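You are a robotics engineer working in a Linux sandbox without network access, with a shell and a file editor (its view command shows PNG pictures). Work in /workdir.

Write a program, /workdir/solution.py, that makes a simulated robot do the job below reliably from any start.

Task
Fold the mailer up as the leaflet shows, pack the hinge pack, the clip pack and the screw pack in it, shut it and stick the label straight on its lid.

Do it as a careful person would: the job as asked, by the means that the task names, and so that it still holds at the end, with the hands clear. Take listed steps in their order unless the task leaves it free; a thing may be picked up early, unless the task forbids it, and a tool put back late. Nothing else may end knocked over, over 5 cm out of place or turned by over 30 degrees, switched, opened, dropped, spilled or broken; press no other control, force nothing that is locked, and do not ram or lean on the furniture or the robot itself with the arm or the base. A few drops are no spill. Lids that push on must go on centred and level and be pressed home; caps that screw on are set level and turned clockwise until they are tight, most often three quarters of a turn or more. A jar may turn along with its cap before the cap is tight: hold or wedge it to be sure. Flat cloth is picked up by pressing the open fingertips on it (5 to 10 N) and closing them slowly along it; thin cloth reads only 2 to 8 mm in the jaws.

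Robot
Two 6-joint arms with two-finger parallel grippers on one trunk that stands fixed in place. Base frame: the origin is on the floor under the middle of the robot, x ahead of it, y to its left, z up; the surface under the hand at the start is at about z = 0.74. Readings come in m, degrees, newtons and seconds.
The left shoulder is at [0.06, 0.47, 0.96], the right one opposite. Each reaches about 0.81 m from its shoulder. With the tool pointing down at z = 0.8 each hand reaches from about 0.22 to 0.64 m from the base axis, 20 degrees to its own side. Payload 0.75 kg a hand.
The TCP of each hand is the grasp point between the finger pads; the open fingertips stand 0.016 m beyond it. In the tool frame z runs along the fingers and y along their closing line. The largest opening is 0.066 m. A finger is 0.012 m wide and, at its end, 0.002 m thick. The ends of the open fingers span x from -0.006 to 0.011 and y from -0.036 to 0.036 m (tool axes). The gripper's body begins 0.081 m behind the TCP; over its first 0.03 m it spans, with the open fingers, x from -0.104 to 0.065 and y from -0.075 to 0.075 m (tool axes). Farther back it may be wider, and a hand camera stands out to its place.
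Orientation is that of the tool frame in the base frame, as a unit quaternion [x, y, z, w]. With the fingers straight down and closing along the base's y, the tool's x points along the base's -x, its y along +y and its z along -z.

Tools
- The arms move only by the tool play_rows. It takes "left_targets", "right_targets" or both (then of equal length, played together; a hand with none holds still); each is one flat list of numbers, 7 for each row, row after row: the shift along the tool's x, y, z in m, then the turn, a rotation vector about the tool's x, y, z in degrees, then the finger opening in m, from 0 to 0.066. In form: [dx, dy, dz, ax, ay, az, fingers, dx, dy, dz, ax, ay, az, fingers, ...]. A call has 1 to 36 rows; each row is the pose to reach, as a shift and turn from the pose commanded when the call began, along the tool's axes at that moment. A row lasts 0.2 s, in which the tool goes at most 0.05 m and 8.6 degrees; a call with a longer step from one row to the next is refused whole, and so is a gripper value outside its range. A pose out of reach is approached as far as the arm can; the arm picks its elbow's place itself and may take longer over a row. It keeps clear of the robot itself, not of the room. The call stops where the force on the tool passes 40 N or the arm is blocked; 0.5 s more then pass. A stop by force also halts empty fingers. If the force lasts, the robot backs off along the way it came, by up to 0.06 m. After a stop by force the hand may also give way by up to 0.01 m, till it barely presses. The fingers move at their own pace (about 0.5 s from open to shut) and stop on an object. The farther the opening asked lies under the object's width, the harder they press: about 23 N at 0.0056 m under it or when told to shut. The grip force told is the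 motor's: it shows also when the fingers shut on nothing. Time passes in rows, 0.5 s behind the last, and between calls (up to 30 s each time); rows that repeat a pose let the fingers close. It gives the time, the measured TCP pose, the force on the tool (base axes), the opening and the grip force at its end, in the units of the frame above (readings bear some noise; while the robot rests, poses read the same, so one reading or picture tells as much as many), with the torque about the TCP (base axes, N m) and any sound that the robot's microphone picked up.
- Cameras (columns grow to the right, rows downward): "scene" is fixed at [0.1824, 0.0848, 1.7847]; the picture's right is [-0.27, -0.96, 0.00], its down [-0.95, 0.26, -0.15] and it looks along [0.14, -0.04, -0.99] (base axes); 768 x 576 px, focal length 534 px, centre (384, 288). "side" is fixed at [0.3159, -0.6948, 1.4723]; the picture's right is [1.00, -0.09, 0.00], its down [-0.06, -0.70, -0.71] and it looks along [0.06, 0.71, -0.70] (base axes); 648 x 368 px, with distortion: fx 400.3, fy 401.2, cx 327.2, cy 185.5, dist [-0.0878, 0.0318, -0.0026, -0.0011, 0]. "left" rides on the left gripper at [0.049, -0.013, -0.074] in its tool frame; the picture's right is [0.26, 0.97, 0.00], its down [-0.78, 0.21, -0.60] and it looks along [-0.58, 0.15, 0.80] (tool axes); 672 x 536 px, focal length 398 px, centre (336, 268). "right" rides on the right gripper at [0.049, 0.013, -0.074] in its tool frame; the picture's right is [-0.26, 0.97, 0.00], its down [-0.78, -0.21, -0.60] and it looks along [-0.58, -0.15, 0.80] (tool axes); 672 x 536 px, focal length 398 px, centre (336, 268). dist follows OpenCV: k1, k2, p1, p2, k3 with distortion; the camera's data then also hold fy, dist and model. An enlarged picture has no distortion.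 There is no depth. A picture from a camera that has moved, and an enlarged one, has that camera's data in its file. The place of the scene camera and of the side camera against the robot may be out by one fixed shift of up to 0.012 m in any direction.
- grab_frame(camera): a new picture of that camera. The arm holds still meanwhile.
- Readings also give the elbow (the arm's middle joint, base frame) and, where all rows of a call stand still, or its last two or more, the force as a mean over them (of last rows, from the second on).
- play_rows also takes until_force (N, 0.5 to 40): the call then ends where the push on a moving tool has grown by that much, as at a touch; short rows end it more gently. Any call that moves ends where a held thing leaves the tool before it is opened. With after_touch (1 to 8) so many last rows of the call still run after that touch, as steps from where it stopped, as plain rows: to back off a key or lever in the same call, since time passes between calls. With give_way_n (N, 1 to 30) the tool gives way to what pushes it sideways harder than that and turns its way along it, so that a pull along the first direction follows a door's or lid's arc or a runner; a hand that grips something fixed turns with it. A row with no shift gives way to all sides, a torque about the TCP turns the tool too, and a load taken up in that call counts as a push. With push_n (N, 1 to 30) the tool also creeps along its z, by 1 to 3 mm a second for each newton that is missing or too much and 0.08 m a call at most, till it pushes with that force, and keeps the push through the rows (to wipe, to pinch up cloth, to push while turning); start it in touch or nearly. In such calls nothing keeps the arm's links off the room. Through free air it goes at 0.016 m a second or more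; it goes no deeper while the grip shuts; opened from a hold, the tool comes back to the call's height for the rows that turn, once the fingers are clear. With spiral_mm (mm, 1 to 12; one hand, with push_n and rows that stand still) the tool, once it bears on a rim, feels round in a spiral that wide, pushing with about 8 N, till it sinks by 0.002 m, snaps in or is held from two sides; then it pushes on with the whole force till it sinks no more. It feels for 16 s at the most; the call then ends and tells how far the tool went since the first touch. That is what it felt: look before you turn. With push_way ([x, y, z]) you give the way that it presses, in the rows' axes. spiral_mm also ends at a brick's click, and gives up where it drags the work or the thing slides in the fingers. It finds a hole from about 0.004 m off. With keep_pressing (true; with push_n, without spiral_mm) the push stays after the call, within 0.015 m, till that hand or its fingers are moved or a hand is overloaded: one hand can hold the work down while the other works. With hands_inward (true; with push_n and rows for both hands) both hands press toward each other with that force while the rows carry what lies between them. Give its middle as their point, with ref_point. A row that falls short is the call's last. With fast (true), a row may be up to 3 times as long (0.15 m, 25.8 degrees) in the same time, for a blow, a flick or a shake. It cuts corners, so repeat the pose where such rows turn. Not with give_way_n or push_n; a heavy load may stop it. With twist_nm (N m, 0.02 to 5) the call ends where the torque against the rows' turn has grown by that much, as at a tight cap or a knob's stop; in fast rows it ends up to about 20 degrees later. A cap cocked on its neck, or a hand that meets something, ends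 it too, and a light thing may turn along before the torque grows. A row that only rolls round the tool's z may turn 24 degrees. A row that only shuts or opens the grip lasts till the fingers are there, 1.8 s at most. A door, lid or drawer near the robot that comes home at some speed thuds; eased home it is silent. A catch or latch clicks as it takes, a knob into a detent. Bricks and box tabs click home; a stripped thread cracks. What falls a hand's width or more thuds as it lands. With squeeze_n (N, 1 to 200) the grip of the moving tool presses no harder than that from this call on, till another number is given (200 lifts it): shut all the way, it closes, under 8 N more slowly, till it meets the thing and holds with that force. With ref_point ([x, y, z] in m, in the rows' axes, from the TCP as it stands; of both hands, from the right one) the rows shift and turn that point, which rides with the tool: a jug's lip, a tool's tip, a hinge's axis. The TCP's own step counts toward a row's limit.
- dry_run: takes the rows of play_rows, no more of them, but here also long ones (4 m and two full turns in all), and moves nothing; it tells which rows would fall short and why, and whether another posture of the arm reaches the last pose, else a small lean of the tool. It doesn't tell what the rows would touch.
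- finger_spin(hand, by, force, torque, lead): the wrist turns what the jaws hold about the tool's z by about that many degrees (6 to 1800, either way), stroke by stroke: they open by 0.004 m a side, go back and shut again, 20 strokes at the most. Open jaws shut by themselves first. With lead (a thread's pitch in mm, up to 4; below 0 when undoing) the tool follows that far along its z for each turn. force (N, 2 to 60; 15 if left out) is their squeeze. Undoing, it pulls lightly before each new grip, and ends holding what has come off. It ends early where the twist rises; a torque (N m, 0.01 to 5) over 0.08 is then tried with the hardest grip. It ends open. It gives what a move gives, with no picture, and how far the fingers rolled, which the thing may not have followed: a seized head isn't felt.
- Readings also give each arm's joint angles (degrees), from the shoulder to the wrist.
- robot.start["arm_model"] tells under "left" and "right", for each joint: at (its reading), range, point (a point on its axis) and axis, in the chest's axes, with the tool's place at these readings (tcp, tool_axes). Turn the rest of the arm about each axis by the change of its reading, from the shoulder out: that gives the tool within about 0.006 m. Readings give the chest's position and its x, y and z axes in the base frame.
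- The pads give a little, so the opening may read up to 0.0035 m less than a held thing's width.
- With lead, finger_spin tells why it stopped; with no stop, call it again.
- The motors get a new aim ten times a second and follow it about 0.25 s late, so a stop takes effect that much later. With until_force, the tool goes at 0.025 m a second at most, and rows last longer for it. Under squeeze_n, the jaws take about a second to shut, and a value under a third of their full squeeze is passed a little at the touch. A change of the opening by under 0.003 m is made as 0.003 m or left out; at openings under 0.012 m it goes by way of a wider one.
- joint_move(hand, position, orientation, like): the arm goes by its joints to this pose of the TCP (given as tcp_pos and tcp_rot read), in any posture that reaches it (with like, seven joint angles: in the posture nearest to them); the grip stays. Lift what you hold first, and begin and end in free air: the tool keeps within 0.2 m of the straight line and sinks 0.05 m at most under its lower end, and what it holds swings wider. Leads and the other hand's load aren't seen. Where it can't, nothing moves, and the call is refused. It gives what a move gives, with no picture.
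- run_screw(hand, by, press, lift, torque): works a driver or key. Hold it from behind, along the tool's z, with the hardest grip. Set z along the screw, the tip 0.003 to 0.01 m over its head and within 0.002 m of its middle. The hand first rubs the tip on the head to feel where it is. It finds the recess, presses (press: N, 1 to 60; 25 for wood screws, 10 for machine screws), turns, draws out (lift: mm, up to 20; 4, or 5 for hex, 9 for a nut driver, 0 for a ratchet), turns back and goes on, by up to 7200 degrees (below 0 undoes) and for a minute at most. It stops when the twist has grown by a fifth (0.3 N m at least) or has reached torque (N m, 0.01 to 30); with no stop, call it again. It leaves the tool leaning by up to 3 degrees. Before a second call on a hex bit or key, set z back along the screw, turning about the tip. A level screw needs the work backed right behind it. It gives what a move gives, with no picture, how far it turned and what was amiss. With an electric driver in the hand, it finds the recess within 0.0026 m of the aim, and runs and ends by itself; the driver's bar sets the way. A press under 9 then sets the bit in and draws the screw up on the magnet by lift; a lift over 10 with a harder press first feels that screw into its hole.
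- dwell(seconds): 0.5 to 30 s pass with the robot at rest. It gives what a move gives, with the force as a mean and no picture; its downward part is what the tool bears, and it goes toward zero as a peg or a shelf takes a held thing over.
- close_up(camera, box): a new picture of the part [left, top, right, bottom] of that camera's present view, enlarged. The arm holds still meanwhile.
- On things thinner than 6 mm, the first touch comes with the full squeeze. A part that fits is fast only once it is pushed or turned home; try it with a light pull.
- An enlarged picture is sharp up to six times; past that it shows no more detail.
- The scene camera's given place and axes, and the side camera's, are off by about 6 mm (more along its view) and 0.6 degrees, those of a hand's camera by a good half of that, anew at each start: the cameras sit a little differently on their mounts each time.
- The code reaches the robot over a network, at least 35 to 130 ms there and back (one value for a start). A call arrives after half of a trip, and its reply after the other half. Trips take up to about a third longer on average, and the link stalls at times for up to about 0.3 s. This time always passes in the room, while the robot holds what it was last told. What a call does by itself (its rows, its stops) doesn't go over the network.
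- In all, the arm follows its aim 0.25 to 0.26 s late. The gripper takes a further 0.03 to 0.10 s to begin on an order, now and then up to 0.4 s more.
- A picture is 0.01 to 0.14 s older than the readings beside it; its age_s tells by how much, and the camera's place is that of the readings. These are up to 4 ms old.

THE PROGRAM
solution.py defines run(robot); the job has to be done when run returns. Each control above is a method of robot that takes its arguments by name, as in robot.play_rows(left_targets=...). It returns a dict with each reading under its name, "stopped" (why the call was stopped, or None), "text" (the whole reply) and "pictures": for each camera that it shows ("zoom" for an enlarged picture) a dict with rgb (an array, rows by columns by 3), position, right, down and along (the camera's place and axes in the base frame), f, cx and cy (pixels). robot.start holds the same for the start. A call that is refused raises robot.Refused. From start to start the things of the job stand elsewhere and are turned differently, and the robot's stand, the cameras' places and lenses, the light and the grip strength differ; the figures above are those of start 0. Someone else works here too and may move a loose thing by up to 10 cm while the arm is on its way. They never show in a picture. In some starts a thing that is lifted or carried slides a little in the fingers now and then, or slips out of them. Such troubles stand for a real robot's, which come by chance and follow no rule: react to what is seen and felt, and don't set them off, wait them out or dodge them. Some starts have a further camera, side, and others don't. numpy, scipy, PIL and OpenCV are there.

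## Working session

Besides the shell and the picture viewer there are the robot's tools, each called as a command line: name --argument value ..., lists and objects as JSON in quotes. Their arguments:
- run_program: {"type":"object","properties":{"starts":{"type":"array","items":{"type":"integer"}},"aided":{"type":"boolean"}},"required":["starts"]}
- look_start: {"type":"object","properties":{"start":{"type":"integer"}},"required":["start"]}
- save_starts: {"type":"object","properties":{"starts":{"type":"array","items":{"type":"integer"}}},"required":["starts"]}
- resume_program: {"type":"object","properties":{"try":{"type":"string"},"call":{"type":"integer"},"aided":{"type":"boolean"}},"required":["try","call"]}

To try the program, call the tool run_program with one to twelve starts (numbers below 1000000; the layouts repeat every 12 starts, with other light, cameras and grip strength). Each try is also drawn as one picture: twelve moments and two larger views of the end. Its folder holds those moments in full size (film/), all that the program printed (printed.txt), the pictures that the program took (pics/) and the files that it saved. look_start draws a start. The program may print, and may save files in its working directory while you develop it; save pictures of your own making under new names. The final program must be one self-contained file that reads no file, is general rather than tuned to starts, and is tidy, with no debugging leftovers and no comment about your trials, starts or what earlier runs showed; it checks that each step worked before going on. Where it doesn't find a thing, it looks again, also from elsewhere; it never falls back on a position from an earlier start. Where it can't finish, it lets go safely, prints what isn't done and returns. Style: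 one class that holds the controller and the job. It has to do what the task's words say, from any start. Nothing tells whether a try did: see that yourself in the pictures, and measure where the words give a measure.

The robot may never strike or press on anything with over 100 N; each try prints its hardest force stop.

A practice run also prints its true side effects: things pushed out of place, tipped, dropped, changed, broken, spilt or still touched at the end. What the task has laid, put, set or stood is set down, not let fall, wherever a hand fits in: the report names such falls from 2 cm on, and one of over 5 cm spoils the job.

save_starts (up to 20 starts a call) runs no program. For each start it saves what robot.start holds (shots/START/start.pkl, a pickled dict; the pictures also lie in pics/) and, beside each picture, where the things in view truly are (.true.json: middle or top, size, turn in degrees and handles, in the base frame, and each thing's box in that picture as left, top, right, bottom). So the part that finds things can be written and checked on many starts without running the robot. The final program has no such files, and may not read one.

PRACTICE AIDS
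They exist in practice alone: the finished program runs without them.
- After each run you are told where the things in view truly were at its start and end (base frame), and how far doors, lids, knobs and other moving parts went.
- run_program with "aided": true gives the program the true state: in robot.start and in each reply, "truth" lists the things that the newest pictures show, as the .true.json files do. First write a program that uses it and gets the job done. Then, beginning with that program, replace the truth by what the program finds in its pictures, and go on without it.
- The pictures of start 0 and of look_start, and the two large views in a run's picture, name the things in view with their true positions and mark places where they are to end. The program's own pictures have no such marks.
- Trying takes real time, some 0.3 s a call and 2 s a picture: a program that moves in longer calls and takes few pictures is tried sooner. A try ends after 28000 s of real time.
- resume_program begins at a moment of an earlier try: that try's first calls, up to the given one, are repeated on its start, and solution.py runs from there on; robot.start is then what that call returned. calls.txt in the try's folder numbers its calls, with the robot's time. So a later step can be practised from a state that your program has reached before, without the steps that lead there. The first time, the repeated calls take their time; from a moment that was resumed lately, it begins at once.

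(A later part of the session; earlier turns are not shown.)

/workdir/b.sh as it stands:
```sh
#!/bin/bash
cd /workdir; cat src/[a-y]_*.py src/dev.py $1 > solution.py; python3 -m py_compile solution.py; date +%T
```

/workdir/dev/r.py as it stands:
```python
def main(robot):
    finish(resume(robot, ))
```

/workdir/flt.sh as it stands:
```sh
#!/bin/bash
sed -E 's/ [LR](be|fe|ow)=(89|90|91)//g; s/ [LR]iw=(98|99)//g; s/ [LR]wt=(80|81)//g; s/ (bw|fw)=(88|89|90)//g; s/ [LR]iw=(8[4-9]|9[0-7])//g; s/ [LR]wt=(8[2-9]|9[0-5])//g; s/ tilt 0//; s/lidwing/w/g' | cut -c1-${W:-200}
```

```bash
cd /workdir && cat src/b_ctl.py src/d_place.py
```

```text
class Job:
    # ------------------------------------------------------------------ the arms
    def __init__(self, robot):
        self.robot, self.now = robot, robot.start
        self.todo = "placing the blank"                         # the step in hand
        self.table = TABLE
        self.origin, self.yaw = A([350, 0, TABLE]), -90.0       # the mailer's frame
        self.zero = {h: np.zeros(6) for h in HANDS}             # true less read joint angles
        self.mount = {h: np.zeros(6) for h in HANDS}            # true less told place of a hand camera
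        self.scene_fix = np.zeros(6)
        self.shift = {h: np.zeros(3) for h in HANDS}            # true less told place of a shoulder
        self.wrist = {h: np.zeros(6) for h in HANDS}            # true less told seat of the fingers
        self.folds = dict.fromkeys(list(PANELS)[1:], 0.0)       # the angle of each crease
        self.seen = dict(self.folds)                            # these angles at the last look
        self.room = ROOM                                        # points on other things, in the base frame
        self.grip, self.bent = {h: 66.0 for h in HANDS}, {h: 1 for h in HANDS}
        self.sent, self.goal, self.way, self.trim, self.push = {}, {}, {}, {}, {}
        self.clicks = 0                                         # how many the microphone has picked up
        self.locked = set()                                     # sides whose tabs have clicked
        self.packs = {}                                         # each pack's foot, yaw and size as last seen
        self.laid = set()                                       # packs that a hand has set in the mailer
        self.adrift = set()                                     # hands whose command is not exactly known
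        for h in HANDS:
            self.push[h] = np.zeros(3)
            self.rest(h)
        self.scene = View(robot.start["pictures"]["scene"])
        self.cast = {camera: self.colour_cast(View(robot.start["pictures"][camera])) for camera in ("scene", *HANDS)}

    def call(self, name, **arguments):
        try:
            reply = getattr(self.robot, name)(**arguments)
        except self.robot.Refused as refusal:
            raise Trouble(str(refusal)) from None
        if "left_tcp_pos" in reply:
            self.now = reply
        self.clicks += sum(heard.count("click") for heard in re.findall("heard:.*", reply["text"]))
        return reply

    def reading(self, h):
        tool = Rotation.from_quat(self.now[h + "_tcp_rot"]).as_matrix()
        return 1000 * A(self.now[h + "_tcp_pos"]) + tool @ TIP, tool

    def joints(self, h):
        """The joint angles as read, refined by the finer reading of the tool's pose."""
        coarse = np.delete(A(self.now[h + "_joint angles"], float), 2)
        fine = inverse(h, *self.reading(h), np.copysign(1, coarse[4]))
        return fine if fine is not None and abs(fine - coarse).max() < 1 else coarse

    def opening(self, h):
        return 1000 * self.now[h + "_opening"]

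    def stopped(self, h):
        """After a stop the robot commands the pose that it measured; an arm that rests on nothing has sagged since."""
        q = self.joints(h)
        self.sent[h] = forward(h, q - (self.push[h][2] > -10) * yielding(h, q, np.zeros(3))[0])
        self.adrift.add(h)

    def rest(self, h):
        """Takes the arm's present pose as its aim."""
        self.stopped(h)
        self.goal[h], self.way[h], self.trim[h], self.push[h] = self.joints(h), np.zeros(6), np.zeros(6), np.zeros(3)

    def anchor(self, h):
        """Rows are relative; in free air, this gives the hand the command that it is thought to have."""
        place, tool = self.sent[h]
        self.call("joint_move", hand=h, position=((place - tool @ TIP) / 1000).tolist(),
                  orientation=Rotation.from_matrix(tool).as_quat().tolist(),
                  like=np.insert(self.goal[h], 2, 0).tolist())
        self.adrift.discard(h)

    def rebend(self, h, bent):
        """Bends a wrist down (1) or up (-1), high over its own side of the table."""
        if self.bent[h] != bent:
            place = self.local([440, -330 * SIDE[h], self.table + 220])
            tools = {1: pointing(25 * SIDE[h] - self.yaw, 78), -1: pointing(10 * SIDE[h] - self.yaw, 28, 90 * SIDE[h])}
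            self.fly(**{h: (place, tools[-bent])})
            self.bent[h] = bent
            q = self.goal[h] = self.solve(h, place, tools[bent])
            self.sent[h] = forward(h, q - yielding(h, q, np.zeros(3))[0])
            self.anchor(h)

    def world(self, place):
        return self.origin + A(place, float) @ turn("z", self.yaw).T

    def local(self, place):
        return (A(place, float) - self.origin) @ turn("z", self.yaw)

    def true_pose(self, h, q):
        place, tool = forward(h, q + self.zero[h])
        return place + self.shift[h] + tool @ self.wrist[h][:3], tool @ rotation(self.wrist[h][3:])

    def pose_at(self, h, q):
        place, tool = self.true_pose(h, q)
        return self.local(place), turn("z", -self.yaw) @ tool

    def pose(self, h):
        """Where the fingertips truly are, in the mailer's frame."""
        return self.pose_at(h, self.joints(h))

    def aim(self, h):
        return self.pose_at(h, self.goal[h])

    def lag(self, h):
        return self.pose(h)[0] - self.aim(h)[0]

    def solve(self, h, place, tool):
        tool = turn("z", self.yaw) @ tool @ rotation(-self.wrist[h][3:])
        q = inverse(h, self.world(place) - self.shift[h] - tool @ self.wrist[h][:3], tool, self.bent[h])
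        return None if q is None else q - self.zero[h]

    def reach(self, h, place, tool):
        """Joint angles for a pose; at the end of the arm's reach the tool leans a little, away from the shoulder."""
        lean = unit(np.cross(tool[:, 2], place - self.local([60, -470 * SIDE[h], 960])))
        for angle in np.arange(0, 12, 0.5):
            q = self.solve(h, place, rotation(angle * lean) @ tool)
            if q is not None:
                return q
        raise Trouble(f"the {h} hand cannot reach {np.round(self.world(place))}")

    def easy(self, h, place, tool):
        """Whether a pose lies well within reach, with the wrist bent enough to be steered."""
        q = self.solve(h, place, tool)
        return q is not None and q[2] > 34 and abs(q[4]) > 24

    def path(self, h, stops, step=30, swing=6.5):
        """Rows (joints, opening, push) through stops of (place, tool axes, opening, push); None keeps one."""
        rows = []
        last = [*self.aim(h), self.grip[h], self.push[h]]
        for stop in stops:
            stop = list(stop) + [None] * 4
            new = [a if b is None else A(b, float) for a, b in zip(last, stop)]
            spin = rotvec(last[1].T @ new[1])
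            n = int(np.ceil(max(1, norm(new[0] - last[0]) / step, norm(spin) / swing,
                                norm(new[3] - last[3]) / 4) - 1e-3))
            for u in np.arange(1, n + 1) / n:
                q = self.reach(h, last[0] + u * (new[0] - last[0]), last[1] @ rotation(u * spin))
                rows.append((q, float(new[2]), last[3] + u * (new[3] - last[3])))
            last = new
        return rows

    @staticmethod
    def sweep(h, q0, q1):
        """Joint angles, row by row, of a quick move through free air."""
        places, tools = zip(*(forward(h, q) for q in np.linspace(q0, q1, 11)))
        pace = max(norm(np.diff(places, axis=0)).max() / 72,
                   max(norm(rotvec(a.T @ b)) for a, b in zip(tools, tools[1:])) / 17)
        n = int(np.ceil(10 * pace)) + 1
        return [q0 + u * (q1 - q0) for u in (np.r_[0.5, np.arange(1.5, n - 1), n - 1] / (n - 1) if n > 1 else [1])]

    def obstacles(self, h, but=None):
        """Points on all that a hand has to keep clear of, but for the pack of that name."""
        card = np.vstack([DOTS[key] @ axes[:, :2].T + shift + 1.5 * axes[:, 2]
                          for key, (axes, shift, _) in panels(self.folds).items()])
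        place, tool = self.aim(OTHER[h])
        return np.vstack([card[card[:, 2] > 6], place + HAND @ tool.T, self.local(self.room)]
                         + [self.local(self.pack_top(name)) for name in self.packs if name != but])

    def route(self, h, place, tool, grip=None, load=None):
        """Rows that take the arm by its joints to a pose, with a detour where the direct way is not clear."""
        grip = self.grip[h] if grip is None else grip
        start, goal, points = self.goal[h], self.reach(h, place, tool), self.obstacles(h, load)
        width = max(grip, self.grip[h], self.opening(h))

        def near(q):
            place, tool = self.pose_at(h, q)
            ways = [(0, 0, 70), (0, -50, 90), (90 * SIDE[h], -30, 60), -90 * tool[:, 2],
                    (0, -40, 170), (120 * SIDE[h], -60, 150)]
            if load:
                ways = [(0, 0, 30), (70 * SIDE[h], 0, 10), (90 * SIDE[h], -60, 20), (0, -70, 20), *ways[:2]]
            return [q] + [v for v in (self.solve(h, place + way, tool) for way in ways) if v is not None]

        def risk(q0, q1):
            count = 2 + int(abs(q1 - q0).max() / 3)
            poses = [self.pose_at(h, q) for q in np.linspace(q0, q1, count)[1:-1]]
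            return sum(max(0, 22 - min(clearance(points, *pose, width, bool(load)), pose[0][2] + 5)) ** 2 / 20
                       for pose in poses) + abs(q1 - q0).max() / 30

        legs = [(start, goal)]
        if risk(start, goal) > abs(goal - start).max() / 30 + 3:
            outs, ins = ([(risk(q, v), v) for v in near(q)] for q in (start, goal))
            (_, out), (_, into) = min(product(outs, ins), key=lambda p: p[0][0] + p[1][0] + risk(p[0][1], p[1][1]))
            legs = [(a, b) for a, b in ((start, out), (out, into), (into, goal)) if a is not b]
        rows = [q for a, b in legs for q in [*self.sweep(h, a, b), b]][:-1]
        return [(q, grip, np.zeros(3)) for q in rows]

    def play(self, plans, ways=None, resume=6, **options):
        """Plays rows for one hand or both, with each joint's sag and friction made up for."""
        count = max(map(len, plans.values()))
        for first in range(0, count, 36):
            targets = {}
            for h, plan in plans.items():
                origin, axes = self.sent[h]
                origin, targets[h + "_targets"] = origin - axes @ TIP, []
                for k in range(first, min(first + 36, count)):
                    q, self.grip[h], self.push[h] = plan[min(k, len(plan) - 1)]
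                    self.way[h] = ways[h] if ways else np.clip(self.way[h] + (q - self.goal[h]) / 0.1, -1, 1)
                    self.goal[h] = q
                    sag, band = yielding(h, q, turn("z", self.yaw) @ self.push[h])
                    place, tool = self.sent[h] = forward(h, q - sag + band * self.way[h] + self.trim[h])
                    shift = (place - tool @ TIP - origin) @ axes / 1000
                    targets[h + "_targets"] += [*map(float, shift), *map(float, rotvec(axes.T @ tool)),
                                                float(np.clip(self.grip[h] / 1000, 0, 0.066))]
            reply = self.call("play_rows", **targets, **options)
            if "held thing" in (reply["stopped"] or "") and resume:
                # Card that yields between the fingers is taken for a thing that slips: go on from there.
                done = first + int(re.search(r"row (\d+)", reply["stopped"])[1]) - 1
                for h in HANDS:
                    self.stopped(h)
                rest = {h: plans.get(h, [])[done:] or [(self.goal[h], self.grip[h], self.push[h])] for h in HANDS}
                return self.play(rest, resume=resume - 1, **options)
            astray = any(norm(self.lag(h)) > 35 + 5 * norm(self.push[h][:2]) for h in plans)
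            if reply["stopped"] or "out of reach" in reply["text"] or astray:
                for h in HANDS if reply["stopped"] else plans:
                    self.rest(h)
                raise Trouble(reply["stopped"] or "a hand fell short of its way")

    def go(self, h, *stops, step=30, swing=6.5, **options):
        """Takes a hand through stops. If the other holds the mailer down, it takes up the sideways push."""
        plans, other = {h: self.path(h, stops, step, swing)}, OTHER[h]
        if self.push[other][2] < -10:
            plans[other] = [(self.goal[other], self.grip[other],
                             self.push[other] + 0.8 * (self.push[h] - push) * [1, 1, 0])
                            for *_, push in plans[h]]
        self.play(plans, **options)

    def fly(self, **poses):
        """Takes hands through free air to (place, tool axes[, opening])."""
        for h in poses:
            self.trim[h] = np.zeros(6)
        self.play({h: self.route(h, *pose) for h, pose in poses.items()}, fast=True)
        for h in self.adrift & set(poses):
            self.anchor(h)

    def settle(self, *hands, within=0.8):
        """Trims the command of hands in free air till they stand where they should."""
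        for most in (16, 13, 10, 8):
            plans, ways = {}, {}
            for h in (h for h in hands if norm(self.lag(h)) > within):
                if norm(self.lag(h)) > most:
                    raise Trouble(f"something is in the {h} hand's way")
                error = self.goal[h] - self.joints(h)
                error *= abs(error) > [0.04, 0.04, 0.05, 0.1, 0.1, 0.3]
                back = (error != 0) & (error * self.way[h] <= 0)
                self.trim[h] = self.trim[h] + np.clip(np.where(back, 0.5, 1) * error, -1, 1)
                plans[h] = [(self.goal[h], self.grip[h], self.push[h])]
                ways[h] = np.where(back, np.sign(error), self.way[h])
            if not plans:
                break
            self.play(plans, ways)

    def park(self, *hands):
        """Takes hands up and aside, out of the scene camera's way."""
        for h in hands:
            self.rebend(h, 1)
        poses = {h: (self.local([300, -400 * SIDE[h], self.table + 230]), pointing(55 * SIDE[h] - self.yaw, 75))
                 for h in hands}
        if self.adrift or any(norm(self.aim(h)[0] - place) > 1 for h, (place, _) in poses.items()):
            self.fly(**poses)

    def venture(self, step):
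        """Does a step; if it meets with trouble, says so and draws the hands back."""
        try:
            step()
        except Trouble as trouble:
            print(f"Trouble with {self.todo}: {trouble}")
            self.let_go()

    def let_go(self):
        """Takes all pushes off and draws the hands back from the work, the one that holds it down last."""
        for h in sorted(HANDS, key=lambda h: -self.push[h][2]):
            place, tool = self.aim(h)
            ways = (-65 * tool[:, 2] + 10 * UP, 65 * UP, 30 * UP) if place[2] < 170 else ()
            for way in ways:
                try:
                    self.go(h, (None, None, None, 0 * UP), (None, None, min(66, self.opening(h) + 10)), (None,),
                            (place + way,), step=12)
                    break
                except Trouble:
                    place = self.aim(h)[0]


    # ------------------------------------------------------------------ placing the blank
    def press(self, force, inward=0, height=30, **poses):
        """Comes down on (place, tool axes[, opening]) and keeps pressing there."""
        self.fly(**{h: (p[0] + height * UP, p[1], p[2] if len(p) > 2 else 0) for h, p in poses.items()})
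        self.play({h: self.path(h, [(p[0] + [0, 0, 8],)], 13) for h, p in poses.items()})
        self.settle(*poses)
        self.play({h: self.path(h, [(p[0],), (None, None, None, inward - force * UP)]) for h, p in poses.items()})
        for _ in range(3):
            sunk = {h: self.lag(h)[2] for h in poses if self.lag(h)[2] < -2.5}
            if not sunk:
                return
            if any(self.pose(h)[0][2] < poses[h][0][2] - 12 for h in sunk):
                break
            self.play({h: self.path(h, [(self.aim(h)[0] + [0, 0, depth],)]) for h, depth in sunk.items()})
        raise Trouble("a hand finds nothing to press on")

    def release(self, *hands, up=30):
        """Takes the push off and lifts the hands.

        On a wall's top the fingers part, as they may have caught the card; on the floor they may stand in a slot."""
        openings = {h: max(10 * (self.aim(h)[0][2] > 15), self.grip[h]) for h in hands}
        self.play({h: self.path(h, [(None, None, None, 0 * UP), (None, None, openings[h]), (None,),
                                    (self.aim(h)[0] + up * UP,)], 15) for h in hands})

    def fingertip_for(self, h, track):
        """The steepest tool axes with which a hand can follow these places over the table, or None."""
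        if self.world(track)[:, 0].min() < 270:
            return None
        tools = (pointing(55 * SIDE[h] - self.yaw, pitch, 30 * SIDE[h]) for pitch in (85, 72, 60))
        return next((tool for tool in tools if all(self.easy(h, place, tool) for place in track)), None)

    def plan_drag(self):
        """Tracks and tool axes for two fingertips that drag the flat blank a stretch towards its home."""
        middle, rest = A([0, 62, 0.0]), wrap(-90 - self.yaw)
        spots = A([(x, y, 3) for x in range(-200, 201, 20) for y in range(-90, 241, 20)
                   if depth_in(OUTLINE, (x, y)) > 16 and all(depth_in(slot, (x, y)) < -20 for slot in SLOTS)])
        for most, farthest in ((65, 150), (45, 150), (30, 100), (15, 80), (0, 50)):
            angle = np.clip(rest, -most, most)
            goal = [*HOME, 0] + turn("z", -90) @ middle - [55 * min(1, abs(rest - angle) / 20), 0, -self.table]
            shift = self.local(goal) - middle
            shift *= min(1, farthest / (norm(shift) + 1e-6))
            tracks = np.stack([middle + u * shift + (spots - middle) @ turn("z", u * angle).T
                               for u in np.linspace(0, 1, 5)], 1)
            options = [[(track, tool) for track in tracks
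                        for tool in [self.fingertip_for(h, track)] if tool is not None] for h in HANDS]
            pairs = sorted(product(*options), key=lambda pair: (
                abs(norm(pair[0][0][0] - pair[1][0][0]) - 240) + 0.5 * norm(pair[0][0][0] + pair[1][0][0] - 2 * middle)
                + 400 * (pair[0][1][2, 2] + pair[1][1][2, 2])))
            for (left, left_tool), (right, right_tool) in pairs:
                if (self.world(left) - self.world(right))[:, 1].min() > 110 and all(
                        clearance(a + HAND @ left_tool.T, b, right_tool) > 32 for a, b in zip(left, right)):
                    return {"left": (left, left_tool), "right": (right, right_tool)}
        raise Trouble("the blank is out of reach")

    def drag(self, tracks, force=12):
        """Presses fingertips on the card and slides it along their tracks."""
        self.press(force, **{h: (track[0], tool) for h, (track, tool) in tracks.items()})
        count = int(max(norm(np.diff(track, axis=0)).max() for track, _ in tracks.values()) / 10) + 1
        plans = {}
        for h, (track, _) in tracks.items():
            track = track - track[0] + self.aim(h)[0]
            places = np.vstack([np.linspace(a, b, count + 1)[1:] for a, b in zip(track, track[1:])])
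            ways = np.repeat(np.diff(track, axis=0), count, 0)
            pushes = 0.3 * force * ways / (norm(ways)[:, None] + 2) - [0, 0, force]
            plans[h] = self.path(h, [(place, None, None, push) for place, push in zip(places, pushes)])
        self.play(plans)
        for _ in range(3):
            lags = {h: self.lag(h) * [1, 1, 0] for h in tracks if norm(self.lag(h)[:2]) > 3}
            more = {h: min(force / 7, 0.8 * norm(lag) / self.give(h, unit(lag))) * unit(lag) for h, lag in lags.items()}
            if more:
                self.play({h: self.path(h, [(None, None, None, self.push[h] - more[h]), (None,)]) for h in more})
        self.release(*tracks)

    def end_spot(self, h):
        """Where, and with what tool axes, shut fingers can drag their own end of the mailer.

        On a rolled wall the fingers stand side by side: one under the other would dig into its top. On the floor
        they keep well away from the slots."""
        if self.folds["inner", SIDE[h]] > 80:
            return posed(h, (86, -28, 61), 180, 28)
        return self.floor_spot(h, 62, 71)

    def floor_spot(self, h, x=78, pitch=78):
        """A place on the floor at the hand's own end, and tool axes; farther in once that end is being folded."""
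        if max(self.folds[name, SIDE[h]] for name in ("outer", *EARS)) > 30:
            x, pitch = 45, 78
        place, tool = posed(h, (x, -14, 3), 180, pitch, -90)
        return place, turn("x", 6) @ tool

    def press_top(self, h):
        """Presses on the top of the rolled wall at the hand's own end."""
        self.press(16, inward=[-1.3 * SIDE[h], 0, 0], **{h: (*self.end_spot(h), 30)})

    def hold_end(self, h):
        """Holds the mailer down at the hand's own end: by its floor, astride a rolled wall where there is room.

        Once it is packed, it is held by that wall's top."""
        if self.folds["inner", SIDE[h]] <= 80 or abs(self.origin[1]) > 70:
            self.press(18, **{h: self.floor_spot(h)})
        elif any(map(self.in_mailer, self.packs)):
            self.press_top(h)
        else:
            place, tool = posed(h, (103, -14, 3), 180, 90, -90)
            self.press(20, height=75, **{h: (place, turn("x", 6) @ tool, 60)})

    def bring(self, goal):
        """Slides the mailer till it lies square at that place; it takes two hands to turn it or once it is packed."""
        for _ in range(4):
            shift, angle = self.local([*goal, self.table]), wrap(-90 - self.yaw)
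            if norm(shift) < 14 and abs(angle) < 5.5:
                return
            if abs(angle) > 4 or any(map(self.in_mailer, self.packs)):
                spots, angle = {h: self.end_spot(h) for h in HANDS}, np.clip(angle, -25, 25)
            else:
                h = "left" if self.origin[1] + goal[1] > 30 else "right"
                spots, angle = {h: posed(h, (15, -12, 3), 150, 84, -120)}, 0
            self.drag({h: (A([u * shift + turn("z", u * angle) @ place for u in (0, 0.5, 1)]),
                           turn("z", angle) @ tool) for h, (place, tool) in spots.items()})
            carried = {name: self.local(self.packs[name][0]) for name in self.packs if self.in_mailer(name)}
            self.origin, self.yaw = self.world(shift), self.yaw + angle
            self.packs.update({name: (self.world(foot), self.packs[name][1] + angle, self.packs[name][2])
                               for name, foot in carried.items()})
            self.look()

    def at_home(self):
        return norm(self.origin[:2] - HOME) < 9 and abs(wrap(self.yaw + 90)) < 3

    def get_ready(self):
        """Calibrates hands and cameras on the flat blank and brings it before the robot, lid away."""
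        self.find_blank()
        for _ in range(5):
            before, at_home = self.world(OUTLINE @ np.eye(2, 3)), self.at_home()
            views = self.survey()
            view = self.find_blank()
            if norm(self.world(OUTLINE @ np.eye(2, 3)) - before).max() > 3:
                continue
            good = self.calibrate(views)
            self.fix_scene(view)
            if good and at_home:
                return
            for _ in range(10):
                if self.at_home():
                    break
                self.venture(lambda: self.drag(self.plan_drag()))
                self.find_blank()
        raise Trouble("the blank could not be placed and measured")
```

```bash
cd /workdir && for d in runs/137_start* runs/130_start*; do echo "== $d $(grep -E '^tip' $d/log.txt | tr '\n' ' ') $(grep -E '^clicks' $d/log.txt | tr '\n' ' ')"; done; cat seg.sh; cat sm.sh
```

```text
== runs/137_start179 tip [-123.2     0.    101.78] tip [92.68  0.   81.93]  clicks 2 clicks 2 
== runs/137_start180 tip [-124.55    0.    103.43] tip [118.01   0.    99.67]  clicks 2 clicks 2 
== runs/137_start181 tip [-126.98    0.    102.68] tip [119.02   0.   101.61]  clicks 2 clicks 2 
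== runs/137_start182 tip [-130.02    0.    102.4 ] tip [125.02   0.   100.1 ]  clicks 2 clicks 2 
== runs/137_start183 tip [-120.67    0.    102.38] tip [119.51   0.    98.5 ]  clicks 2 clicks 2 
== runs/137_start184 tip [-124.22    0.    106.49] tip [107.79   0.    97.47]  clicks 2 clicks 2 
== runs/137_start185 tip [-124.72    0.    102.75] tip [109.23   0.    97.53]  clicks 2 clicks 2 
== runs/137_start186 tip [-119.22    0.    101.43] tip [110.75   0.   100.95]  clicks 2 clicks 2 
== runs/137_start187 tip [-94.91   0.    87.64] tip [113.24   0.   100.18]  clicks 2 clicks 2 
== runs/137_start188 tip [-127.46    0.     97.28] tip [117.84   0.    99.3 ]  clicks 2 clicks 2 
== runs/137_start189 tip [-115.46    0.    101.47] tip [114.45   0.   100.32]  clicks 2 clicks 2 
== runs/137_start190 tip [-93.58   0.    82.23] tip [-91.51   0.    78.91] tip [-93.49   0.    85.1 ] tip [-94.21   0.    86.15]  clicks 0 clicks 0 
== runs/130_start160 tip [-113.87    0.     98.51] tip [118.29   0.   100.36]  clicks 2 clicks 2 
== runs/130_start161 tip [-110.31    0.     96.65] tip [119.64   0.    99.45]  clicks 2 clicks 2 
== runs/130_start162 tip [-114.23    0.     99.77] tip [91.12  0.   85.22]  clicks 2 clicks 2 
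== runs/130_start163 tip [-113.41    0.     97.62] tip [118.16   0.    98.03]  clicks 2 clicks 2 
== runs/130_start164 tip [-116.4     0.     99.42] tip [115.78   0.   100.04]  clicks 2 clicks 2 
== runs/130_start165 tip [-119.08    0.    101.04] tip [119.17   0.   100.34]  clicks 2 clicks 2 
== runs/130_start166 tip [-92.69   0.    83.22] tip [118.99   0.   101.04]  clicks 2 clicks 2 
== runs/130_start95 tip [-119.31    0.     99.05] tip [123.03   0.   104.8 ]  clicks 2 clicks 2 
== runs/130_start96 tip [-114.12    0.     99.6 ] tip [111.74   0.    99.46]  clicks 2 clicks 2 
== runs/130_start97 tip [-120.98    0.     99.95] tip [122.94   0.   102.79]  clicks 2 clicks 2 
== runs/130_start98 tip [-117.25    0.    100.53] tip [93.91  0.   84.76]  clicks 2 clicks 2 
== runs/130_start99 tip [-120.44    0.    101.57] tip [111.5    0.    97.75]  clicks 2 clicks 2 
#!/bin/bash
# [T=1] seg.sh run_start 'from pattern' nlines
cd /workdir; grep -v '^== check' runs/$1/log.txt | grep -v "^${T:+ZZ}~" | sed -n "/$2/,\$p" | head -${3:-40} | ./flt.sh | cut -c1-${W:-165}
#!/bin/bash
# summary of all starts of a run number
cd /workdir; for d in $(ls -d runs/$1_start* | sort -V); do echo "--- $d"; grep -E '^=====|^Trouble|^NOT DONE|^ALL DONE|Error|^labelled|^clicks [^2]|^slide|STOP.*(force|block)' $d/log.txt | sed -E 's/^===== (the )?(.*) 0 [0-9]+ [0-9.]+$/\2;/; s/^===== (the )?(.*) ([1-9]) ([0-9]+) [0-9.]+$/**\2 \3@\4;/' | cut -c1-150 | tr '\n' ' ' | sed -E 's/raising the lid; front wall; back wall;/walls;/; s/(left|right) ears; (left|right) side wall; (left|right) inner wall;/\1 end;/g'; echo; done
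```

```bash
cd /workdir && W=175 ./seg.sh 137_start190 '===== the left ears 0' 75; cat src/dev.py | head -80
```

```text
===== the left ears 0 337 480.0
     fit 0.823 [389.1 -16.6] -87.2 front=87 back=83
  more -2.1 -0.2
  more -2.7 -0.6
  more -2.9 -0.9
held t=534.8 l p=[-64.7 -32.7  27.7] err=[ 0.8 -0.1 -1.8] rot=[ 0.   0.2 -0.2] op=0.0
held t=559.4 l p=[-66.5  36.6  29.6] err=[-1.1  1.7 -1.6] rot=[0.  0.  0.1] op=0.0
     fit 0.936 [391.1 -15.1] -87.4 front=81 back=74 frontEL=91 backEL=86 wingL=12
===== the left side wall 0 375 569.0
  more -3.1 -0.7
  more -5.2 -1.5
crank 4.0 -1.4 1.2 [ 3.66 -1.29  4.21]
  more -4.4 -1.5
     fit 0.931 [391.3 -15.4] -87.6 front=81 back=75 outerL=48 topL=49 innerL=44
===== the left inner wall 0 412 641.4
nudged t=657.5 l p=[-71.6  51.9  70.6] err=[-1.6  3.5  1.2] rot=[ 0.3 -0.2  0.2] op=0.0
nudged t=670.0 l p=[-73.4 -60.6  46. ] err=[ 2.6 -8.6 -1.7] rot=[-0.4  0.1 -0.8] op=0.0
tip [-93.58   0.    82.23]
STOP 432 stopped in row 2 (left hand): the held thing left the tool; the commanded pose is now the measured one
clicks 0
     fit 0.931 [390.2 -15. ] -87.1 front=93 back=84 outerL=47 topL=49 innerL=49
===== the left inner wall 1 451 720.1
nudged t=733.1 l p=[-70.7  50.3  71.2] err=[-0.7  1.9  1.8] rot=[ 0.6 -0.3  0.2] op=0.0
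nudged t=746.5 l p=[-73.3 -60.9  46. ] err=[ 2.7 -8.8 -1.7] rot=[-0.3  0.2 -0.5] op=0.0
tip [-91.51   0.    78.91]
STOP 467 stopped in row 7 (left hand): the force on the tool passed its limit at 40 N (the readings are from after the stop); the commanded pose is now the measured one
Trouble with the left inner wall: stopped in row 7 (left hand): the force on the tool passed its limit at 40 N (the readings are from after the stop); the commanded pose is no
     fit 0.934 [389.1 -17. ] -85.9 front=93 back=84 outerL=50 topL=47 innerL=42
===== the left inner wall 2 473 769.4
nudged t=784.1 l p=[-70.9  52.1  71.3] err=[-0.9  3.6  1.9] rot=[ 0.4 -0.3  0.2] op=0.0
nudged t=797.7 l p=[-73.9 -59.3  45.9] err=[ 2.1 -7.3 -1.8] rot=[-0.3 -0.  -0.8] op=0.0
tip [-93.49   0.    85.1 ]
STOP 491 stopped in row 7 (left hand): the force on the tool passed its limit at 40 N (the readings are from after the stop); the commanded pose is now the measured one
Trouble with the left inner wall: stopped in row 7 (left hand): the force on the tool passed its limit at 40 N (the readings are from after the stop); the commanded pose is no
     fit 0.932 [388.6 -19. ] -85.3 front=93 back=84 outerL=50 topL=47 innerL=41
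===== the left inner wall 3 497 824.5
nudged t=838.7 l p=[-70.8  51.8  70.7] err=[-0.8  3.4  1.3] rot=[0.3 0.1 0.2] op=0.0
nudged t=852.0 l p=[-73.6 -61.2  46. ] err=[ 2.4 -9.2 -1.6] rot=[-0.4  0.2 -0.7] op=0.0
tip [-94.21   0.    86.15]
STOP 514 stopped in row 3 (left hand): the held thing left the tool; the commanded pose is now the measured one
clicks 0
     fit 0.938 [388.2 -19.6] -85.3 front=93 back=85 outerL=47 topL=49 innerL=48
NOT DONE the left inner wall 4 tries did not do it

import pickle, os, time, traceback
np.set_printoptions(precision=2, suppress=True, linewidth=200)
def print(*a):
    with open('log.txt', 'a') as f: f.write(' '.join(map(str, a)) + '\n')
def _enc(o):
    if isinstance(o,View): return {'__view__':{k:v for k,v in vars(o).items() if k!='soft'}}
    if isinstance(o,dict): return {k:_enc(v) for k,v in o.items()}
    if isinstance(o,(list,tuple)): return type(o)(_enc(v) for v in o)
    return o
def _dec(o):
    if isinstance(o,dict):
        if '__view__' in o:
            v=View.__new__(View); v.hand=None; v.cast=1; v.__dict__.update(o['__view__']); v.soft=cv2.GaussianBlur(v.rgb.astype(np.float32),(0,0),0.7)/v.cast; return v
        return {k:_dec(v) for k,v in o.items()}
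    if isinstance(o,(list,tuple)): return type(o)(_dec(v) for v in o)
    return o
def dump(o,p): pickle.dump(_enc(o),open(p,'wb'))
def undump(p): return _dec(pickle.load(open(p,'rb')))
AB={'left':'L','right':'R','front':'f','back':'b','outer':'o','inner':'i','wall':'w','top':'t','ear':'e'}
class Dev(Job):
    def __init__(s, robot, load=None):
        s.T={}; s.n=0; s.k=0; s.t0=time.time()
        if load:
            s.folds={}; s.cast=dict.fromkeys(('scene',*HANDS),1); s.room=ROOM; s.clicks=0; s.locked=set(); s.laid=set(); s.packs={}; s.bent={h:1 for h in HANDS}; s.__dict__.update(undump(load)); s.folds={**dict.fromkeys(list(PANELS)[1:],0.),**s.folds}; s.seen=dict(s.folds); s.robot=robot; s.k=0; s.trace=0; s.t0=time.time()
        else:
            super().__init__(robot); s.cams=dict(robot.start['pictures'])
            for t in robot.start.get('truth') or []: s.T[t['name']]=dict(t,t=0)
    def call(s,name,**a):
        r=super().call(name,**a); s.n+=1
        for t in r.get('truth') or []: s.T[t['name']]=dict(t,t=s.now['t'])
        if r.get('stopped'): print('STOP',s.n,r['stopped'])
        for l in r.get('text','').split('\n'):
            if name not in ('grab_frame','close_up') and l.strip() and not l.startswith(('t:','left_','right_','left joints','right joints','chest','truth','stops so far','stopped in')): print('TEXT',s.n,s.now['t'],l[:200])
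        return r
    def play(s,plans,*a,**k):
        for h,p in plans.items():
            Q=A([r[0] for r in p])
            if abs(Q[:,4]).min()<18 and not k.get('fast'): print('near singular',s.n,h,Q[abs(Q[:,4]).argmin()].round())
        try: super().play(plans,*a,**k)
        finally:
            if not k.get('fast'):
                print(f"~ {s.n} t={s.now['t']:.1f} "+' | '.join(f"{h[0]} p={s.pose(h)[0].round(1)} e={s.lag(h).round(1)} F={s.push[h].round(1)} op={s.opening(h):.0f}" for h in HANDS if h in plans or norm(s.push[h])>0))
    def check(s,name):
        d={k:v for k,v in s.__dict__.items() if k!='robot'}; dump(d,f'ck_{name}.pkl'); print(f'== checkpoint {name} call {s.n} t={s.now["t"]}')
    def show(s,tag,*hs):
        for h in hs:
            p,R=s.pose(h); a,Ra=s.aim(h)
            print(f"{tag} t={s.now['t']} {h[0]} p={np.round(p,1)} err={np.round(p-a,1)} rot={np.round(rotvec(R@Ra.T),1)} op={s.opening(h):.1f}")
    def snap(s,name,cams=('scene',),at=(0,30,30),size=420):
        s.k+=1
        for c in cams:
            if c in HANDS: p=s.call('grab_frame',camera=c)['pictures'][c]
            else:
                C=View(s.cams[c]); P=s.world(at); u,v=C.pixel(P); hh,ww=C.rgb.shape[:2]
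                w=min(size*C.f/norm(P-C.place)/2,ww/2,hh/2*4/3); h=w*.75; u=np.clip(u,w,ww-w); v=np.clip(v,h,hh-h)
                p=s.call('close_up',camera=c,box=[int(u-w),int(v-h),int(u+w),int(v+h)])['pictures']['zoom']
            cv2.imwrite(f's{s.k:03d}_{name}_{c}.png'.replace(' ','_'),p['rgb'][:,:,::-1])
        s.state(name)
    def state(s,tag=''):
        o=[]
        for n,t in sorted(s.T.items()):
            if 'now' in t and t['t']>=s.now['t']-.01 and abs(t['now'])>.5: o.append(''.join(AB.get(w,w) for w in n.split()[1:])+f"={t['now']:.0f}")
        m=s.T.get('mailer')
        if m: print(f'  #{s.k}',tag,'box',np.round(s.local(A(m['centre'])*1000)),round(wrap(m['yaw']-s.yaw)),'tilt',m['tilt'],'' if m['t']>=s.now['t']-.01 else '(old)',' '.join(o))
def run(robot):
    try: main(robot)
    except Exception: print("\n".join(l[:160] for l in traceback.format_exc().split("\n") if "^^" not in l))
def lower(place,tool,g):
    y=tool[:,1]*np.sign(tool[2,1]); return A(place,float)+y*(g/2+2)
def _ang(s,tag='',*cams):
    if not s.T: return
    s.snap(str(tag),cams=[c for c in ('side','scene') if c in s.cams]+list(cams),size=440)
Dev.ang=_ang
def _angle(s,name):
    s.call('grab_frame',camera='scene'); t=s.T.get('mailer '+name)
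    return round(t['now'],1) if t and t['t']>=s.now['t']-.01 else None
Dev.angle=_angle
NAMES={'front':'front wall','back':'back wall','lid':'lid','tuck':'tuck flap'}
for m_,n_ in ((-1,'left'),(1,'right')):
```

```bash
cd /workdir && W=175 ./seg.sh 137_start187 '===== the left side wall 0' 32; echo; W=175 ./seg.sh 130_start166 '===== the left side wall 0' 32
```

```text
===== the left side wall 0 280 441.1
crank 4.0 -0.1 0.8 [ 0.29 -2.59  0.88]
  more -2.6 -1.1
  more -3.2 -1.5
     fit 0.961 [385.8  -8.6] -86.6 front=81 back=76 outerL=50 topL=48 innerL=38
===== the left inner wall 0 313 507.2
nudged t=522.3 l p=[-72.1  52.1  71.7] err=[-2.1  3.6  2.3] rot=[ 0.4 -0.1 -0. ] op=0.0
nudged t=535.1 l p=[-72.2 -61.   47.1] err=[ 3.8 -8.9 -0.6] rot=[-0.2  0.  -0.6] op=0.0
tip [-94.91   0.    87.64]
STOP 332 stopped in row 2 (left hand): the held thing left the tool; the commanded pose is now the measured one
STOP 334 stopped in row 2 (left hand): the held thing left the tool; the commanded pose is now the measured one
TEXT 338 566.2 heard: click, click
clicks 2
     fit 0.797 [388.1  -7.7] -86.3 front=81 back=87 outerL=90 topL=90 innerL=90
aside [380.  40.]
===== the right ears 0 353 591.8
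     fit 0.975 [381.1  37.5] -86.8 front=90 back=87
  more -2.8 -0.3
  more -2.9 -0.6
  more -2.4 -0.9
  more -2.4 -1.1
  more -2.3 -1.4
held t=642.3 r p=[ 64.2 -29.1  27.7] err=[-1.3  2.2 -0.8] rot=[ 0.  -0.1  0.4] op=0.0
held t=666.9 r p=[65.9 34.2 28.5] err=[ 0.5  1.6 -1.1] rot=[-0.1 -0.2 -0.3] op=0.0
     fit 0.996 [381.   37.8] -86.7 front=90 back=87 frontER=90 backER=95 wingR=1
===== the right side wall 0 387 676.6
crank 4.0 0.3 1.6 [ 0.69 -1.6  -0.16]
  more -2.1 -0.7
  more -2.6 -1.5
     fit 0.991 [381.4  38. ] -86.6 front=90 back=87 outerR=51 topR=45 innerR=15
===== the right inner wall 0 415 740.6
tip [113.24   0.   100.18]

===== the left side wall 0 391 620.6
  more -3.4 -0.8
  more -3.9 -1.5
crank 4.0 -1.9 0.9 [ 2.56 -2.43  2.83]
  more -2.6 -1.2
  more -3.1 -1.5
  more -2.3 -1.2
  more -3.0 -1.5
     fit 0.915 [388.8 -24.9] -84.7 front=89 back=86 outerL=49 topL=51 innerL=41
===== the left inner wall 0 429 697.7
nudged t=715.2 l p=[-71.1  53.3  71.2] err=[-1.1  4.8  1.8] rot=[ 0.8 -0.1  0.2] op=0.0
nudged t=728.9 l p=[-74.  -60.2  46.8] err=[ 2.  -8.1 -0.9] rot=[-0.1 -0.  -0.7] op=0.0
tip [-92.69   0.    83.22]
STOP 447 stopped in row 8 (left hand): the held thing left the tool; the commanded pose is now the measured one
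STOP 451 stopped in row 2 (left hand): the held thing left the tool; the commanded pose is now the measured one
STOP 453 stopped in row 2 (left hand): the held thing left the tool; the commanded pose is now the measured one
TEXT 457 761.5 heard: click, click
clicks 2
     fit 0.944 [387.9 -26.7] -84.0 front=89 back=88 outerL=90 topL=90 innerL=90
aside [380.  90.]
===== the right ears 0 475 791.5
     fit 0.94 [380.7  46.5] -88.8 front=90 back=88
  more -2.2 -0.2
  more -2.9 -0.5
  more -2.8 -0.8
  more -2.5 -1.1
held t=852.8 r p=[ 63.5 -30.   29.4] err=[-1.9  1.2  0.9] rot=[0.1 0.4 0.5] op=0.0
held t=877.3 r p=[65.  33.6 28.7] err=[-0.4  1.2 -0.7] rot=[ 0.1 -0.3 -0. ] op=0.0
     fit 0.992 [381.7  45.7] -88.8 front=90 back=87 frontER=89 backER=94
===== the right side wall 0 516 887.2
     fit 0.996 [380.5  89.7] -89.5 front=90 back=88
crank 4.0 -0.5 3.7 [ 1.05 -4.01 -1.15]
```

```bash
cd /workdir && T=1 W=175 ./seg.sh 137_start190 '^tip' 22; echo; T=1 W=175 ./seg.sh 137_start187 '^tip' 22; echo;  T=1 W=175 ./seg.sh 137_start186 '^tip' 20; cat r.sh; ls runs | tail -5
```

```text
tip [-93.58   0.    82.23]
~ 428 t=685.2 l p=[-82.1 -19.7  50.2] e=[ 1.7 -2.9  1.3] F=[ 2.5  0.  -4. ] op=31 | r p=[ 78.5 -15.    2.4] e=[ 0.5 -1.  -0.6] F=[ -2.   0. -18.] op=0
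~ 429 t=688.9 l p=[-84.9 -18.3   9.9] e=[ 0.1 -1.3 -1.8] F=[0. 0. 0.] op=27 | r p=[ 78.5 -15.2   2.4] e=[ 0.5 -1.2 -0.6] F=[  0.   0. -18.] op=0
~ 430 t=689.9 l p=[-88.8 -17.2   9.3] e=[-0.3 -0.2 -2.6] F=[0. 0. 0.] op=20 | r p=[ 78.6 -15.4   2.2] e=[ 0.6 -1.4 -0.8] F=[  0.   0. -18.] op=0
~ 431 t=690.9 l p=[-91.  -17.4   9.9] e=[-0.  -0.5 -2. ] F=[0. 0. 0.] op=14 | r p=[ 78.7 -15.4   2.2] e=[ 0.7 -1.4 -0.8] F=[  0.   0. -18.] op=0
STOP 432 stopped in row 2 (left hand): the held thing left the tool; the commanded pose is now the measured one
~ 433 t=693.0 l p=[-92.6 -17.5  10.2] e=[ 0.4 -0.5 -1.6] F=[0. 0. 0.] op=11 | r p=[ 78.7 -15.5   2.4] e=[ 0.7 -1.5 -0.6] F=[  0.   0. -18.] op=0
~ 433 t=693.0 l p=[-92.6 -17.5  10.2] e=[ 0.4 -0.5 -1.6] F=[0. 0. 0.] op=11 | r p=[ 78.7 -15.5   2.4] e=[ 0.7 -1.5 -0.6] F=[  0.   0. -18.] op=0
~ 434 t=694.7 l p=[-93.5 -17.8  10.1] e=[-0.  -0.8 -1.8] F=[0. 0. 0.] op=9 | r p=[ 78.8 -15.6   2.4] e=[ 0.8 -1.6 -0.6] F=[  0.   0. -18.] op=0
~ 435 t=695.7 l p=[-93.4 -17.8  10. ] e=[-1.4 -0.9 -1.9] F=[0. 0. 0.] op=9 | r p=[ 78.8 -15.7   2.3] e=[ 0.8 -1.7 -0.7] F=[  0.   0. -18.] op=0
~ 436 t=696.7 l p=[-93.3 -17.8  10. ] e=[-1.3 -0.9 -1.9] F=[0. 0. 0.] op=9 | r p=[ 78.9 -15.7   2.3] e=[ 0.9 -1.7 -0.7] F=[  0.   0. -18.] op=0
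~ 437 t=699.1 l p=[-93.3 -17.8   9.7] e=[-1.3 -0.8 -2.3] F=[  0.   0. -16.] op=9 | r p=[ 78.8 -15.7   2.3] e=[ 0.8 -1.7 -0.7] F=[  0.   0. -18.] op=0
~ 438 t=701.9 l p=[-92.2 -16.8  79.2] e=[-0.2  0.1 -2.7] F=[0. 0. 0.] op=30 | r p=[ 79.  -15.9   2.3] e=[ 1.  -1.9 -0.7] F=[  0.   0. -18.] op=0
~ 441 t=704.7 l p=[-92.9 -14.6  71.1] e=[ 0.1 -0.6  1.1] F=[0. 0. 0.] op=0 | r p=[ 79.1 -15.9   2.3] e=[ 1.1 -1.9 -0.7] F=[  0.   0. -18.] op=0
~ 442 t=705.5 l p=[-94.3 -13.4  68.1] e=[-1.3  0.6 -1.9] F=[0. 0. 0.] op=0 | r p=[ 79.1 -15.9   2.3] e=[ 1.1 -1.9 -0.7] F=[  0.   0. -18.] op=0
~ 443 t=706.4 l p=[-93.4 -15.   69. ] e=[-0.4 -1.  -1. ] F=[0. 0. 0.] op=0 | r p=[ 79.1 -16.    2.3] e=[ 1.1 -2.  -0.7] F=[  0.   0. -18.] op=0
~ 444 t=707.3 l p=[-92.6 -15.6  70.4] e=[ 0.4 -1.6  0.4] F=[0. 0. 0.] op=0 | r p=[ 79.1 -16.    2.3] e=[ 1.1 -2.  -0.7] F=[  0.   0. -18.] op=0
~ 445 t=708.1 l p=[-94.1 -14.   70. ] e=[-1.1 -0.   0. ] F=[0. 0. 0.] op=0 | r p=[ 79.1 -16.    2.3] e=[ 1.1 -2.  -0.7] F=[  0.   0. -18.] op=0
~ 446 t=710.9 l p=[-94.7 -13.2  57.4] e=[-1.7  0.8 -0.6] F=[  0.   0. -15.] op=0 | r p=[ 79.1 -15.9   2.3] e=[ 1.1 -1.9 -0.7] F=[  0.   0. -18.] op=0
~ 447 t=713.6 l p=[-94.6 -11.  118. ] e=[-1.6  3.  -0. ] F=[0. 0. 0.] op=10 | r p=[ 79.1 -16.    2.3] e=[ 1.1 -2.  -0.7] F=[  0.   0. -18.] op=0
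clicks 0
~ 448 t=716.8 r p=[ 74.3 -12.2  93. ] e=[-3.7  1.8  8. ] F=[0. 0. 0.] op=0

tip [-94.91   0.    87.64]
~ 328 t=551.2 l p=[-82.7 -18.4  49.6] e=[ 1.2 -1.6  0.6] F=[ 2.5  0.  -4. ] op=32 | r p=[ 77.7 -13.7   3.1] e=[-0.3  0.3  0.1] F=[ -2.   0. -18.] op=0
~ 329 t=554.4 l p=[-84.5 -18.   12.1] e=[ 0.5 -1.   0.3] F=[0. 0. 0.] op=28 | r p=[ 77.7 -13.9   3.2] e=[-0.3  0.1  0.2] F=[  0.   0. -18.] op=0
~ 330 t=555.3 l p=[-86.8 -17.7  12.1] e=[ 1.7 -0.7  0.3] F=[0. 0. 0.] op=24 | r p=[ 77.9 -13.8   3.2] e=[-0.1  0.2  0.2] F=[  0.   0. -18.] op=0
~ 331 t=556.9 l p=[-90.1 -17.7  13.1] e=[ 0.9 -0.7  1.3] F=[0. 0. 0.] op=18 | r p=[ 77.9 -13.8   3.2] e=[-0.1  0.2  0.2] F=[  0.   0. -18.] op=0
STOP 332 stopped in row 2 (left hand): the held thing left the tool; the commanded pose is now the measured one
~ 333 t=559.0 l p=[-93.5 -16.5  13.1] e=[-0.5  0.5  1.2] F=[0. 0. 0.] op=11 | r p=[ 78.  -13.7   3.2] e=[0.  0.3 0.2] F=[  0.   0. -18.] op=0
~ 333 t=559.0 l p=[-93.5 -16.5  13.1] e=[-0.5  0.5  1.2] F=[0. 0. 0.] op=11 | r p=[ 78.  -13.7   3.2] e=[0.  0.3 0.2] F=[  0.   0. -18.] op=0
STOP 334 stopped in row 2 (left hand): the held thing left the tool; the commanded pose is now the measured one
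~ 335 t=561.5 l p=[-94.  -15.2  12.2] e=[-0.5  1.8  0.3] F=[0. 0. 0.] op=9 | r p=[ 78.  -13.7   3.3] e=[0.  0.3 0.3] F=[  0.   0. -18.] op=0
~ 335 t=561.5 l p=[-94.  -15.2  12.2] e=[-0.5  1.8  0.3] F=[0. 0. 0.] op=9 | r p=[ 78.  -13.7   3.3] e=[0.  0.3 0.3] F=[  0.   0. -18.] op=0
~ 336 t=562.9 l p=[-93.9 -15.2  12.1] e=[-1.9  1.8  0.2] F=[0. 0. 0.] op=9 | r p=[ 78.  -13.6   3.3] e=[0.  0.4 0.3] F=[  0.   0. -18.] op=0
~ 337 t=563.9 l p=[-93.9 -15.2  12.1] e=[-1.9  1.7  0.2] F=[0. 0. 0.] op=9 | r p=[ 78.1 -13.6   3.3] e=[0.1 0.4 0.3] F=[  0.   0. -18.] op=0
TEXT 338 566.2 heard: click, click
~ 338 t=566.2 l p=[-94.  -19.6   2.7] e=[-2.  -2.6 -9.2] F=[  0.   0. -16.] op=9 | r p=[ 78.  -13.7   3.3] e=[0.  0.3 0.3] F=[  0.   0. -18.] op=0
~ 339 t=569.3 l p=[-92.2 -17.9  81.1] e=[-0.2 -0.9 -0.9] F=[0. 0. 0.] op=30 | r p=[ 78.  -13.7   3.3] e=[0.  0.3 0.3] F=[  0.   0. -18.] op=0
~ 342 t=571.9 l p=[-93.2 -14.8  70.3] e=[-0.2 -0.8  0.3] F=[0. 0. 0.] op=0 | r p=[ 78.  -13.7   3.3] e=[0.  0.3 0.3] F=[  0.   0. -18.] op=0
~ 343 t=574.7 l p=[-93.6 -14.8  58.6] e=[-0.6 -0.8  0.6] F=[  0.   0. -15.] op=0 | r p=[ 78.  -13.7   3.2] e=[0.  0.3 0.2] F=[  0.   0. -18.] op=0
~ 344 t=577.4 l p=[-93.4 -13.5 117.7] e=[-0.4  0.5 -0.3] F=[0. 0. 0.] op=10 | r p=[ 78.1 -13.7   3.3] e=[0.1 0.3 0.3] F=[  0.   0. -18.] op=0
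clicks 2
~ 346 t=580.6 l p=[-87.4 -27.6  68.3] e=[-1.4  0.4 -0.7] F=[0. 0. 0.] op=30 | r p=[ 78.1 -13.7   3.3] e=[0.1 0.3 0.3] F=[  0.   0. -18.] op=0
~ 347 t=581.3 l p=[-86.1 -27.6  68.6] e=[-0.1  0.4 -0.4] F=[0. 0. 0.] op=30 | r p=[ 78.1 -13.7   3.3] e=[0.1 0.3 0.3] F=[  0.   0. -18.] op=0

tip [-119.22    0.    101.43]
~ 400 t=651.9 l p=[-83.2 -18.   51.9] e=[ 0.6 -1.2  2.9] F=[ 2.5  0.  -4. ] op=31 | r p=[ 78.7 -14.1   3.8] e=[ 0.7 -0.1  0.8] F=[ -2.   0. -18.] op=0
~ 401 t=655.1 l p=[-86.1 -18.6  11.7] e=[-1.1 -1.7 -0. ] F=[0. 0. 0.] op=27 | r p=[ 78.7 -14.3   3.9] e=[ 0.7 -0.3  0.9] F=[  0.   0. -18.] op=0
~ 402 t=656.1 l p=[-87.6 -18.5  12.1] e=[ 0.9 -1.6  0.3] F=[0. 0. 0.] op=23 | r p=[ 78.8 -14.3   3.9] e=[ 0.8 -0.3  0.9] F=[  0.   0. -18.] op=0
~ 403 t=657.1 l p=[-89.4 -18.5  12.3] e=[ 1.6 -1.5  0.4] F=[0. 0. 0.] op=20 | r p=[ 78.8 -14.3   3.9] e=[ 0.8 -0.3  0.9] F=[  0.   0. -18.] op=0
~ 404 t=658.1 l p=[-91.9 -18.4  12.7] e=[ 1.1 -1.4  0.8] F=[0. 0. 0.] op=15 | r p=[ 78.8 -14.3   3.9] e=[ 0.8 -0.3  0.9] F=[  0.   0. -18.] op=0
~ 405 t=659.6 l p=[-94.  -17.9  13. ] e=[-0.5 -0.9  1.1] F=[0. 0. 0.] op=10 | r p=[ 78.9 -14.3   3.8] e=[ 0.9 -0.3  0.8] F=[  0.   0. -18.] op=0
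~ 406 t=660.6 l p=[-94.4 -17.8  13. ] e=[-2.4 -0.8  1. ] F=[0. 0. 0.] op=9 | r p=[ 78.9 -14.3   3.8] e=[ 0.9 -0.3  0.8] F=[  0.   0. -18.] op=0
~ 407 t=661.6 l p=[-94.4 -17.8  13. ] e=[-2.4 -0.8  1. ] F=[0. 0. 0.] op=9 | r p=[ 78.9 -14.3   3.8] e=[ 0.9 -0.3  0.8] F=[  0.   0. -18.] op=0
TEXT 408 664.0 heard: click, click
~ 408 t=664.0 l p=[-94.8 -20.3   4.1] e=[-2.8 -3.3 -7.9] F=[  0.   0. -16.] op=9 | r p=[ 78.8 -14.3   3.9] e=[ 0.8 -0.3  0.9] F=[  0.   0. -18.] op=0
~ 409 t=666.9 l p=[-92.  -17.5  81.9] e=[-0.  -0.5 -0. ] F=[0. 0. 0.] op=30 | r p=[ 78.9 -14.3   3.9] e=[ 0.9 -0.3  0.9] F=[  0.   0. -18.] op=0
~ 411 t=669.0 l p=[-94.8 -14.4  68.2] e=[-1.8 -0.4 -1.8] F=[0. 0. 0.] op=0 | r p=[ 78.9 -14.3   3.9] e=[ 0.9 -0.3  0.9] F=[  0.   0. -18.] op=0
~ 412 t=669.8 l p=[-92.5 -12.9  69.9] e=[ 0.5  1.1 -0.1] F=[0. 0. 0.] op=0 | r p=[ 78.9 -14.3   3.9] e=[ 0.9 -0.3  0.9] F=[  0.   0. -18.] op=0
~ 413 t=672.6 l p=[-92.5 -14.2  58.5] e=[ 0.5 -0.2  0.5] F=[  0.   0. -15.] op=0 | r p=[ 78.9 -14.3   3.8] e=[ 0.9 -0.3  0.8] F=[  0.   0. -18.] op=0
~ 414 t=675.2 l p=[-92.6 -14.4 118.7] e=[ 0.4 -0.4  0.7] F=[0. 0. 0.] op=10 | r p=[ 78.9 -14.4   3.9] e=[ 0.9 -0.4  0.9] F=[  0.   0. -18.] op=0
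clicks 2
~ 416 t=678.5 l p=[-88.4 -26.6  68.7] e=[-2.4  1.4 -0.3] F=[0. 0. 0.] op=30 | r p=[ 78.9 -14.4   3.9] e=[ 0.9 -0.4  0.9] F=[  0.   0. -18.] op=0
~ 417 t=679.3 l p=[-85.1 -27.3  68.7] e=[ 0.9  0.7 -0.3] F=[0. 0. 0.] op=30 | r p=[ 78.9 -14.4   3.9] e=[ 0.9 -0.4  0.9] F=[  0.   0. -18.] op=0
~ 418 t=680.1 l p=[-84.3 -28.1  68.8] e=[ 1.7 -0.1 -0.2] F=[0. 0. 0.] op=30 | r p=[ 78.9 -14.4   3.9] e=[ 0.9 -0.4  0.9] F=[  0.   0. -18.] op=0
#!/bin/bash
# r.sh 'until' : build a solution that resumes at the matching checkpoint and stops after that step
cd /workdir; echo "def main(robot):
    finish(resume(robot, ${1:+\"$1\"}))" > dev/r.py; ./b.sh dev/r.py
137_start186
137_start187
137_start188
137_start189
137_start190
```

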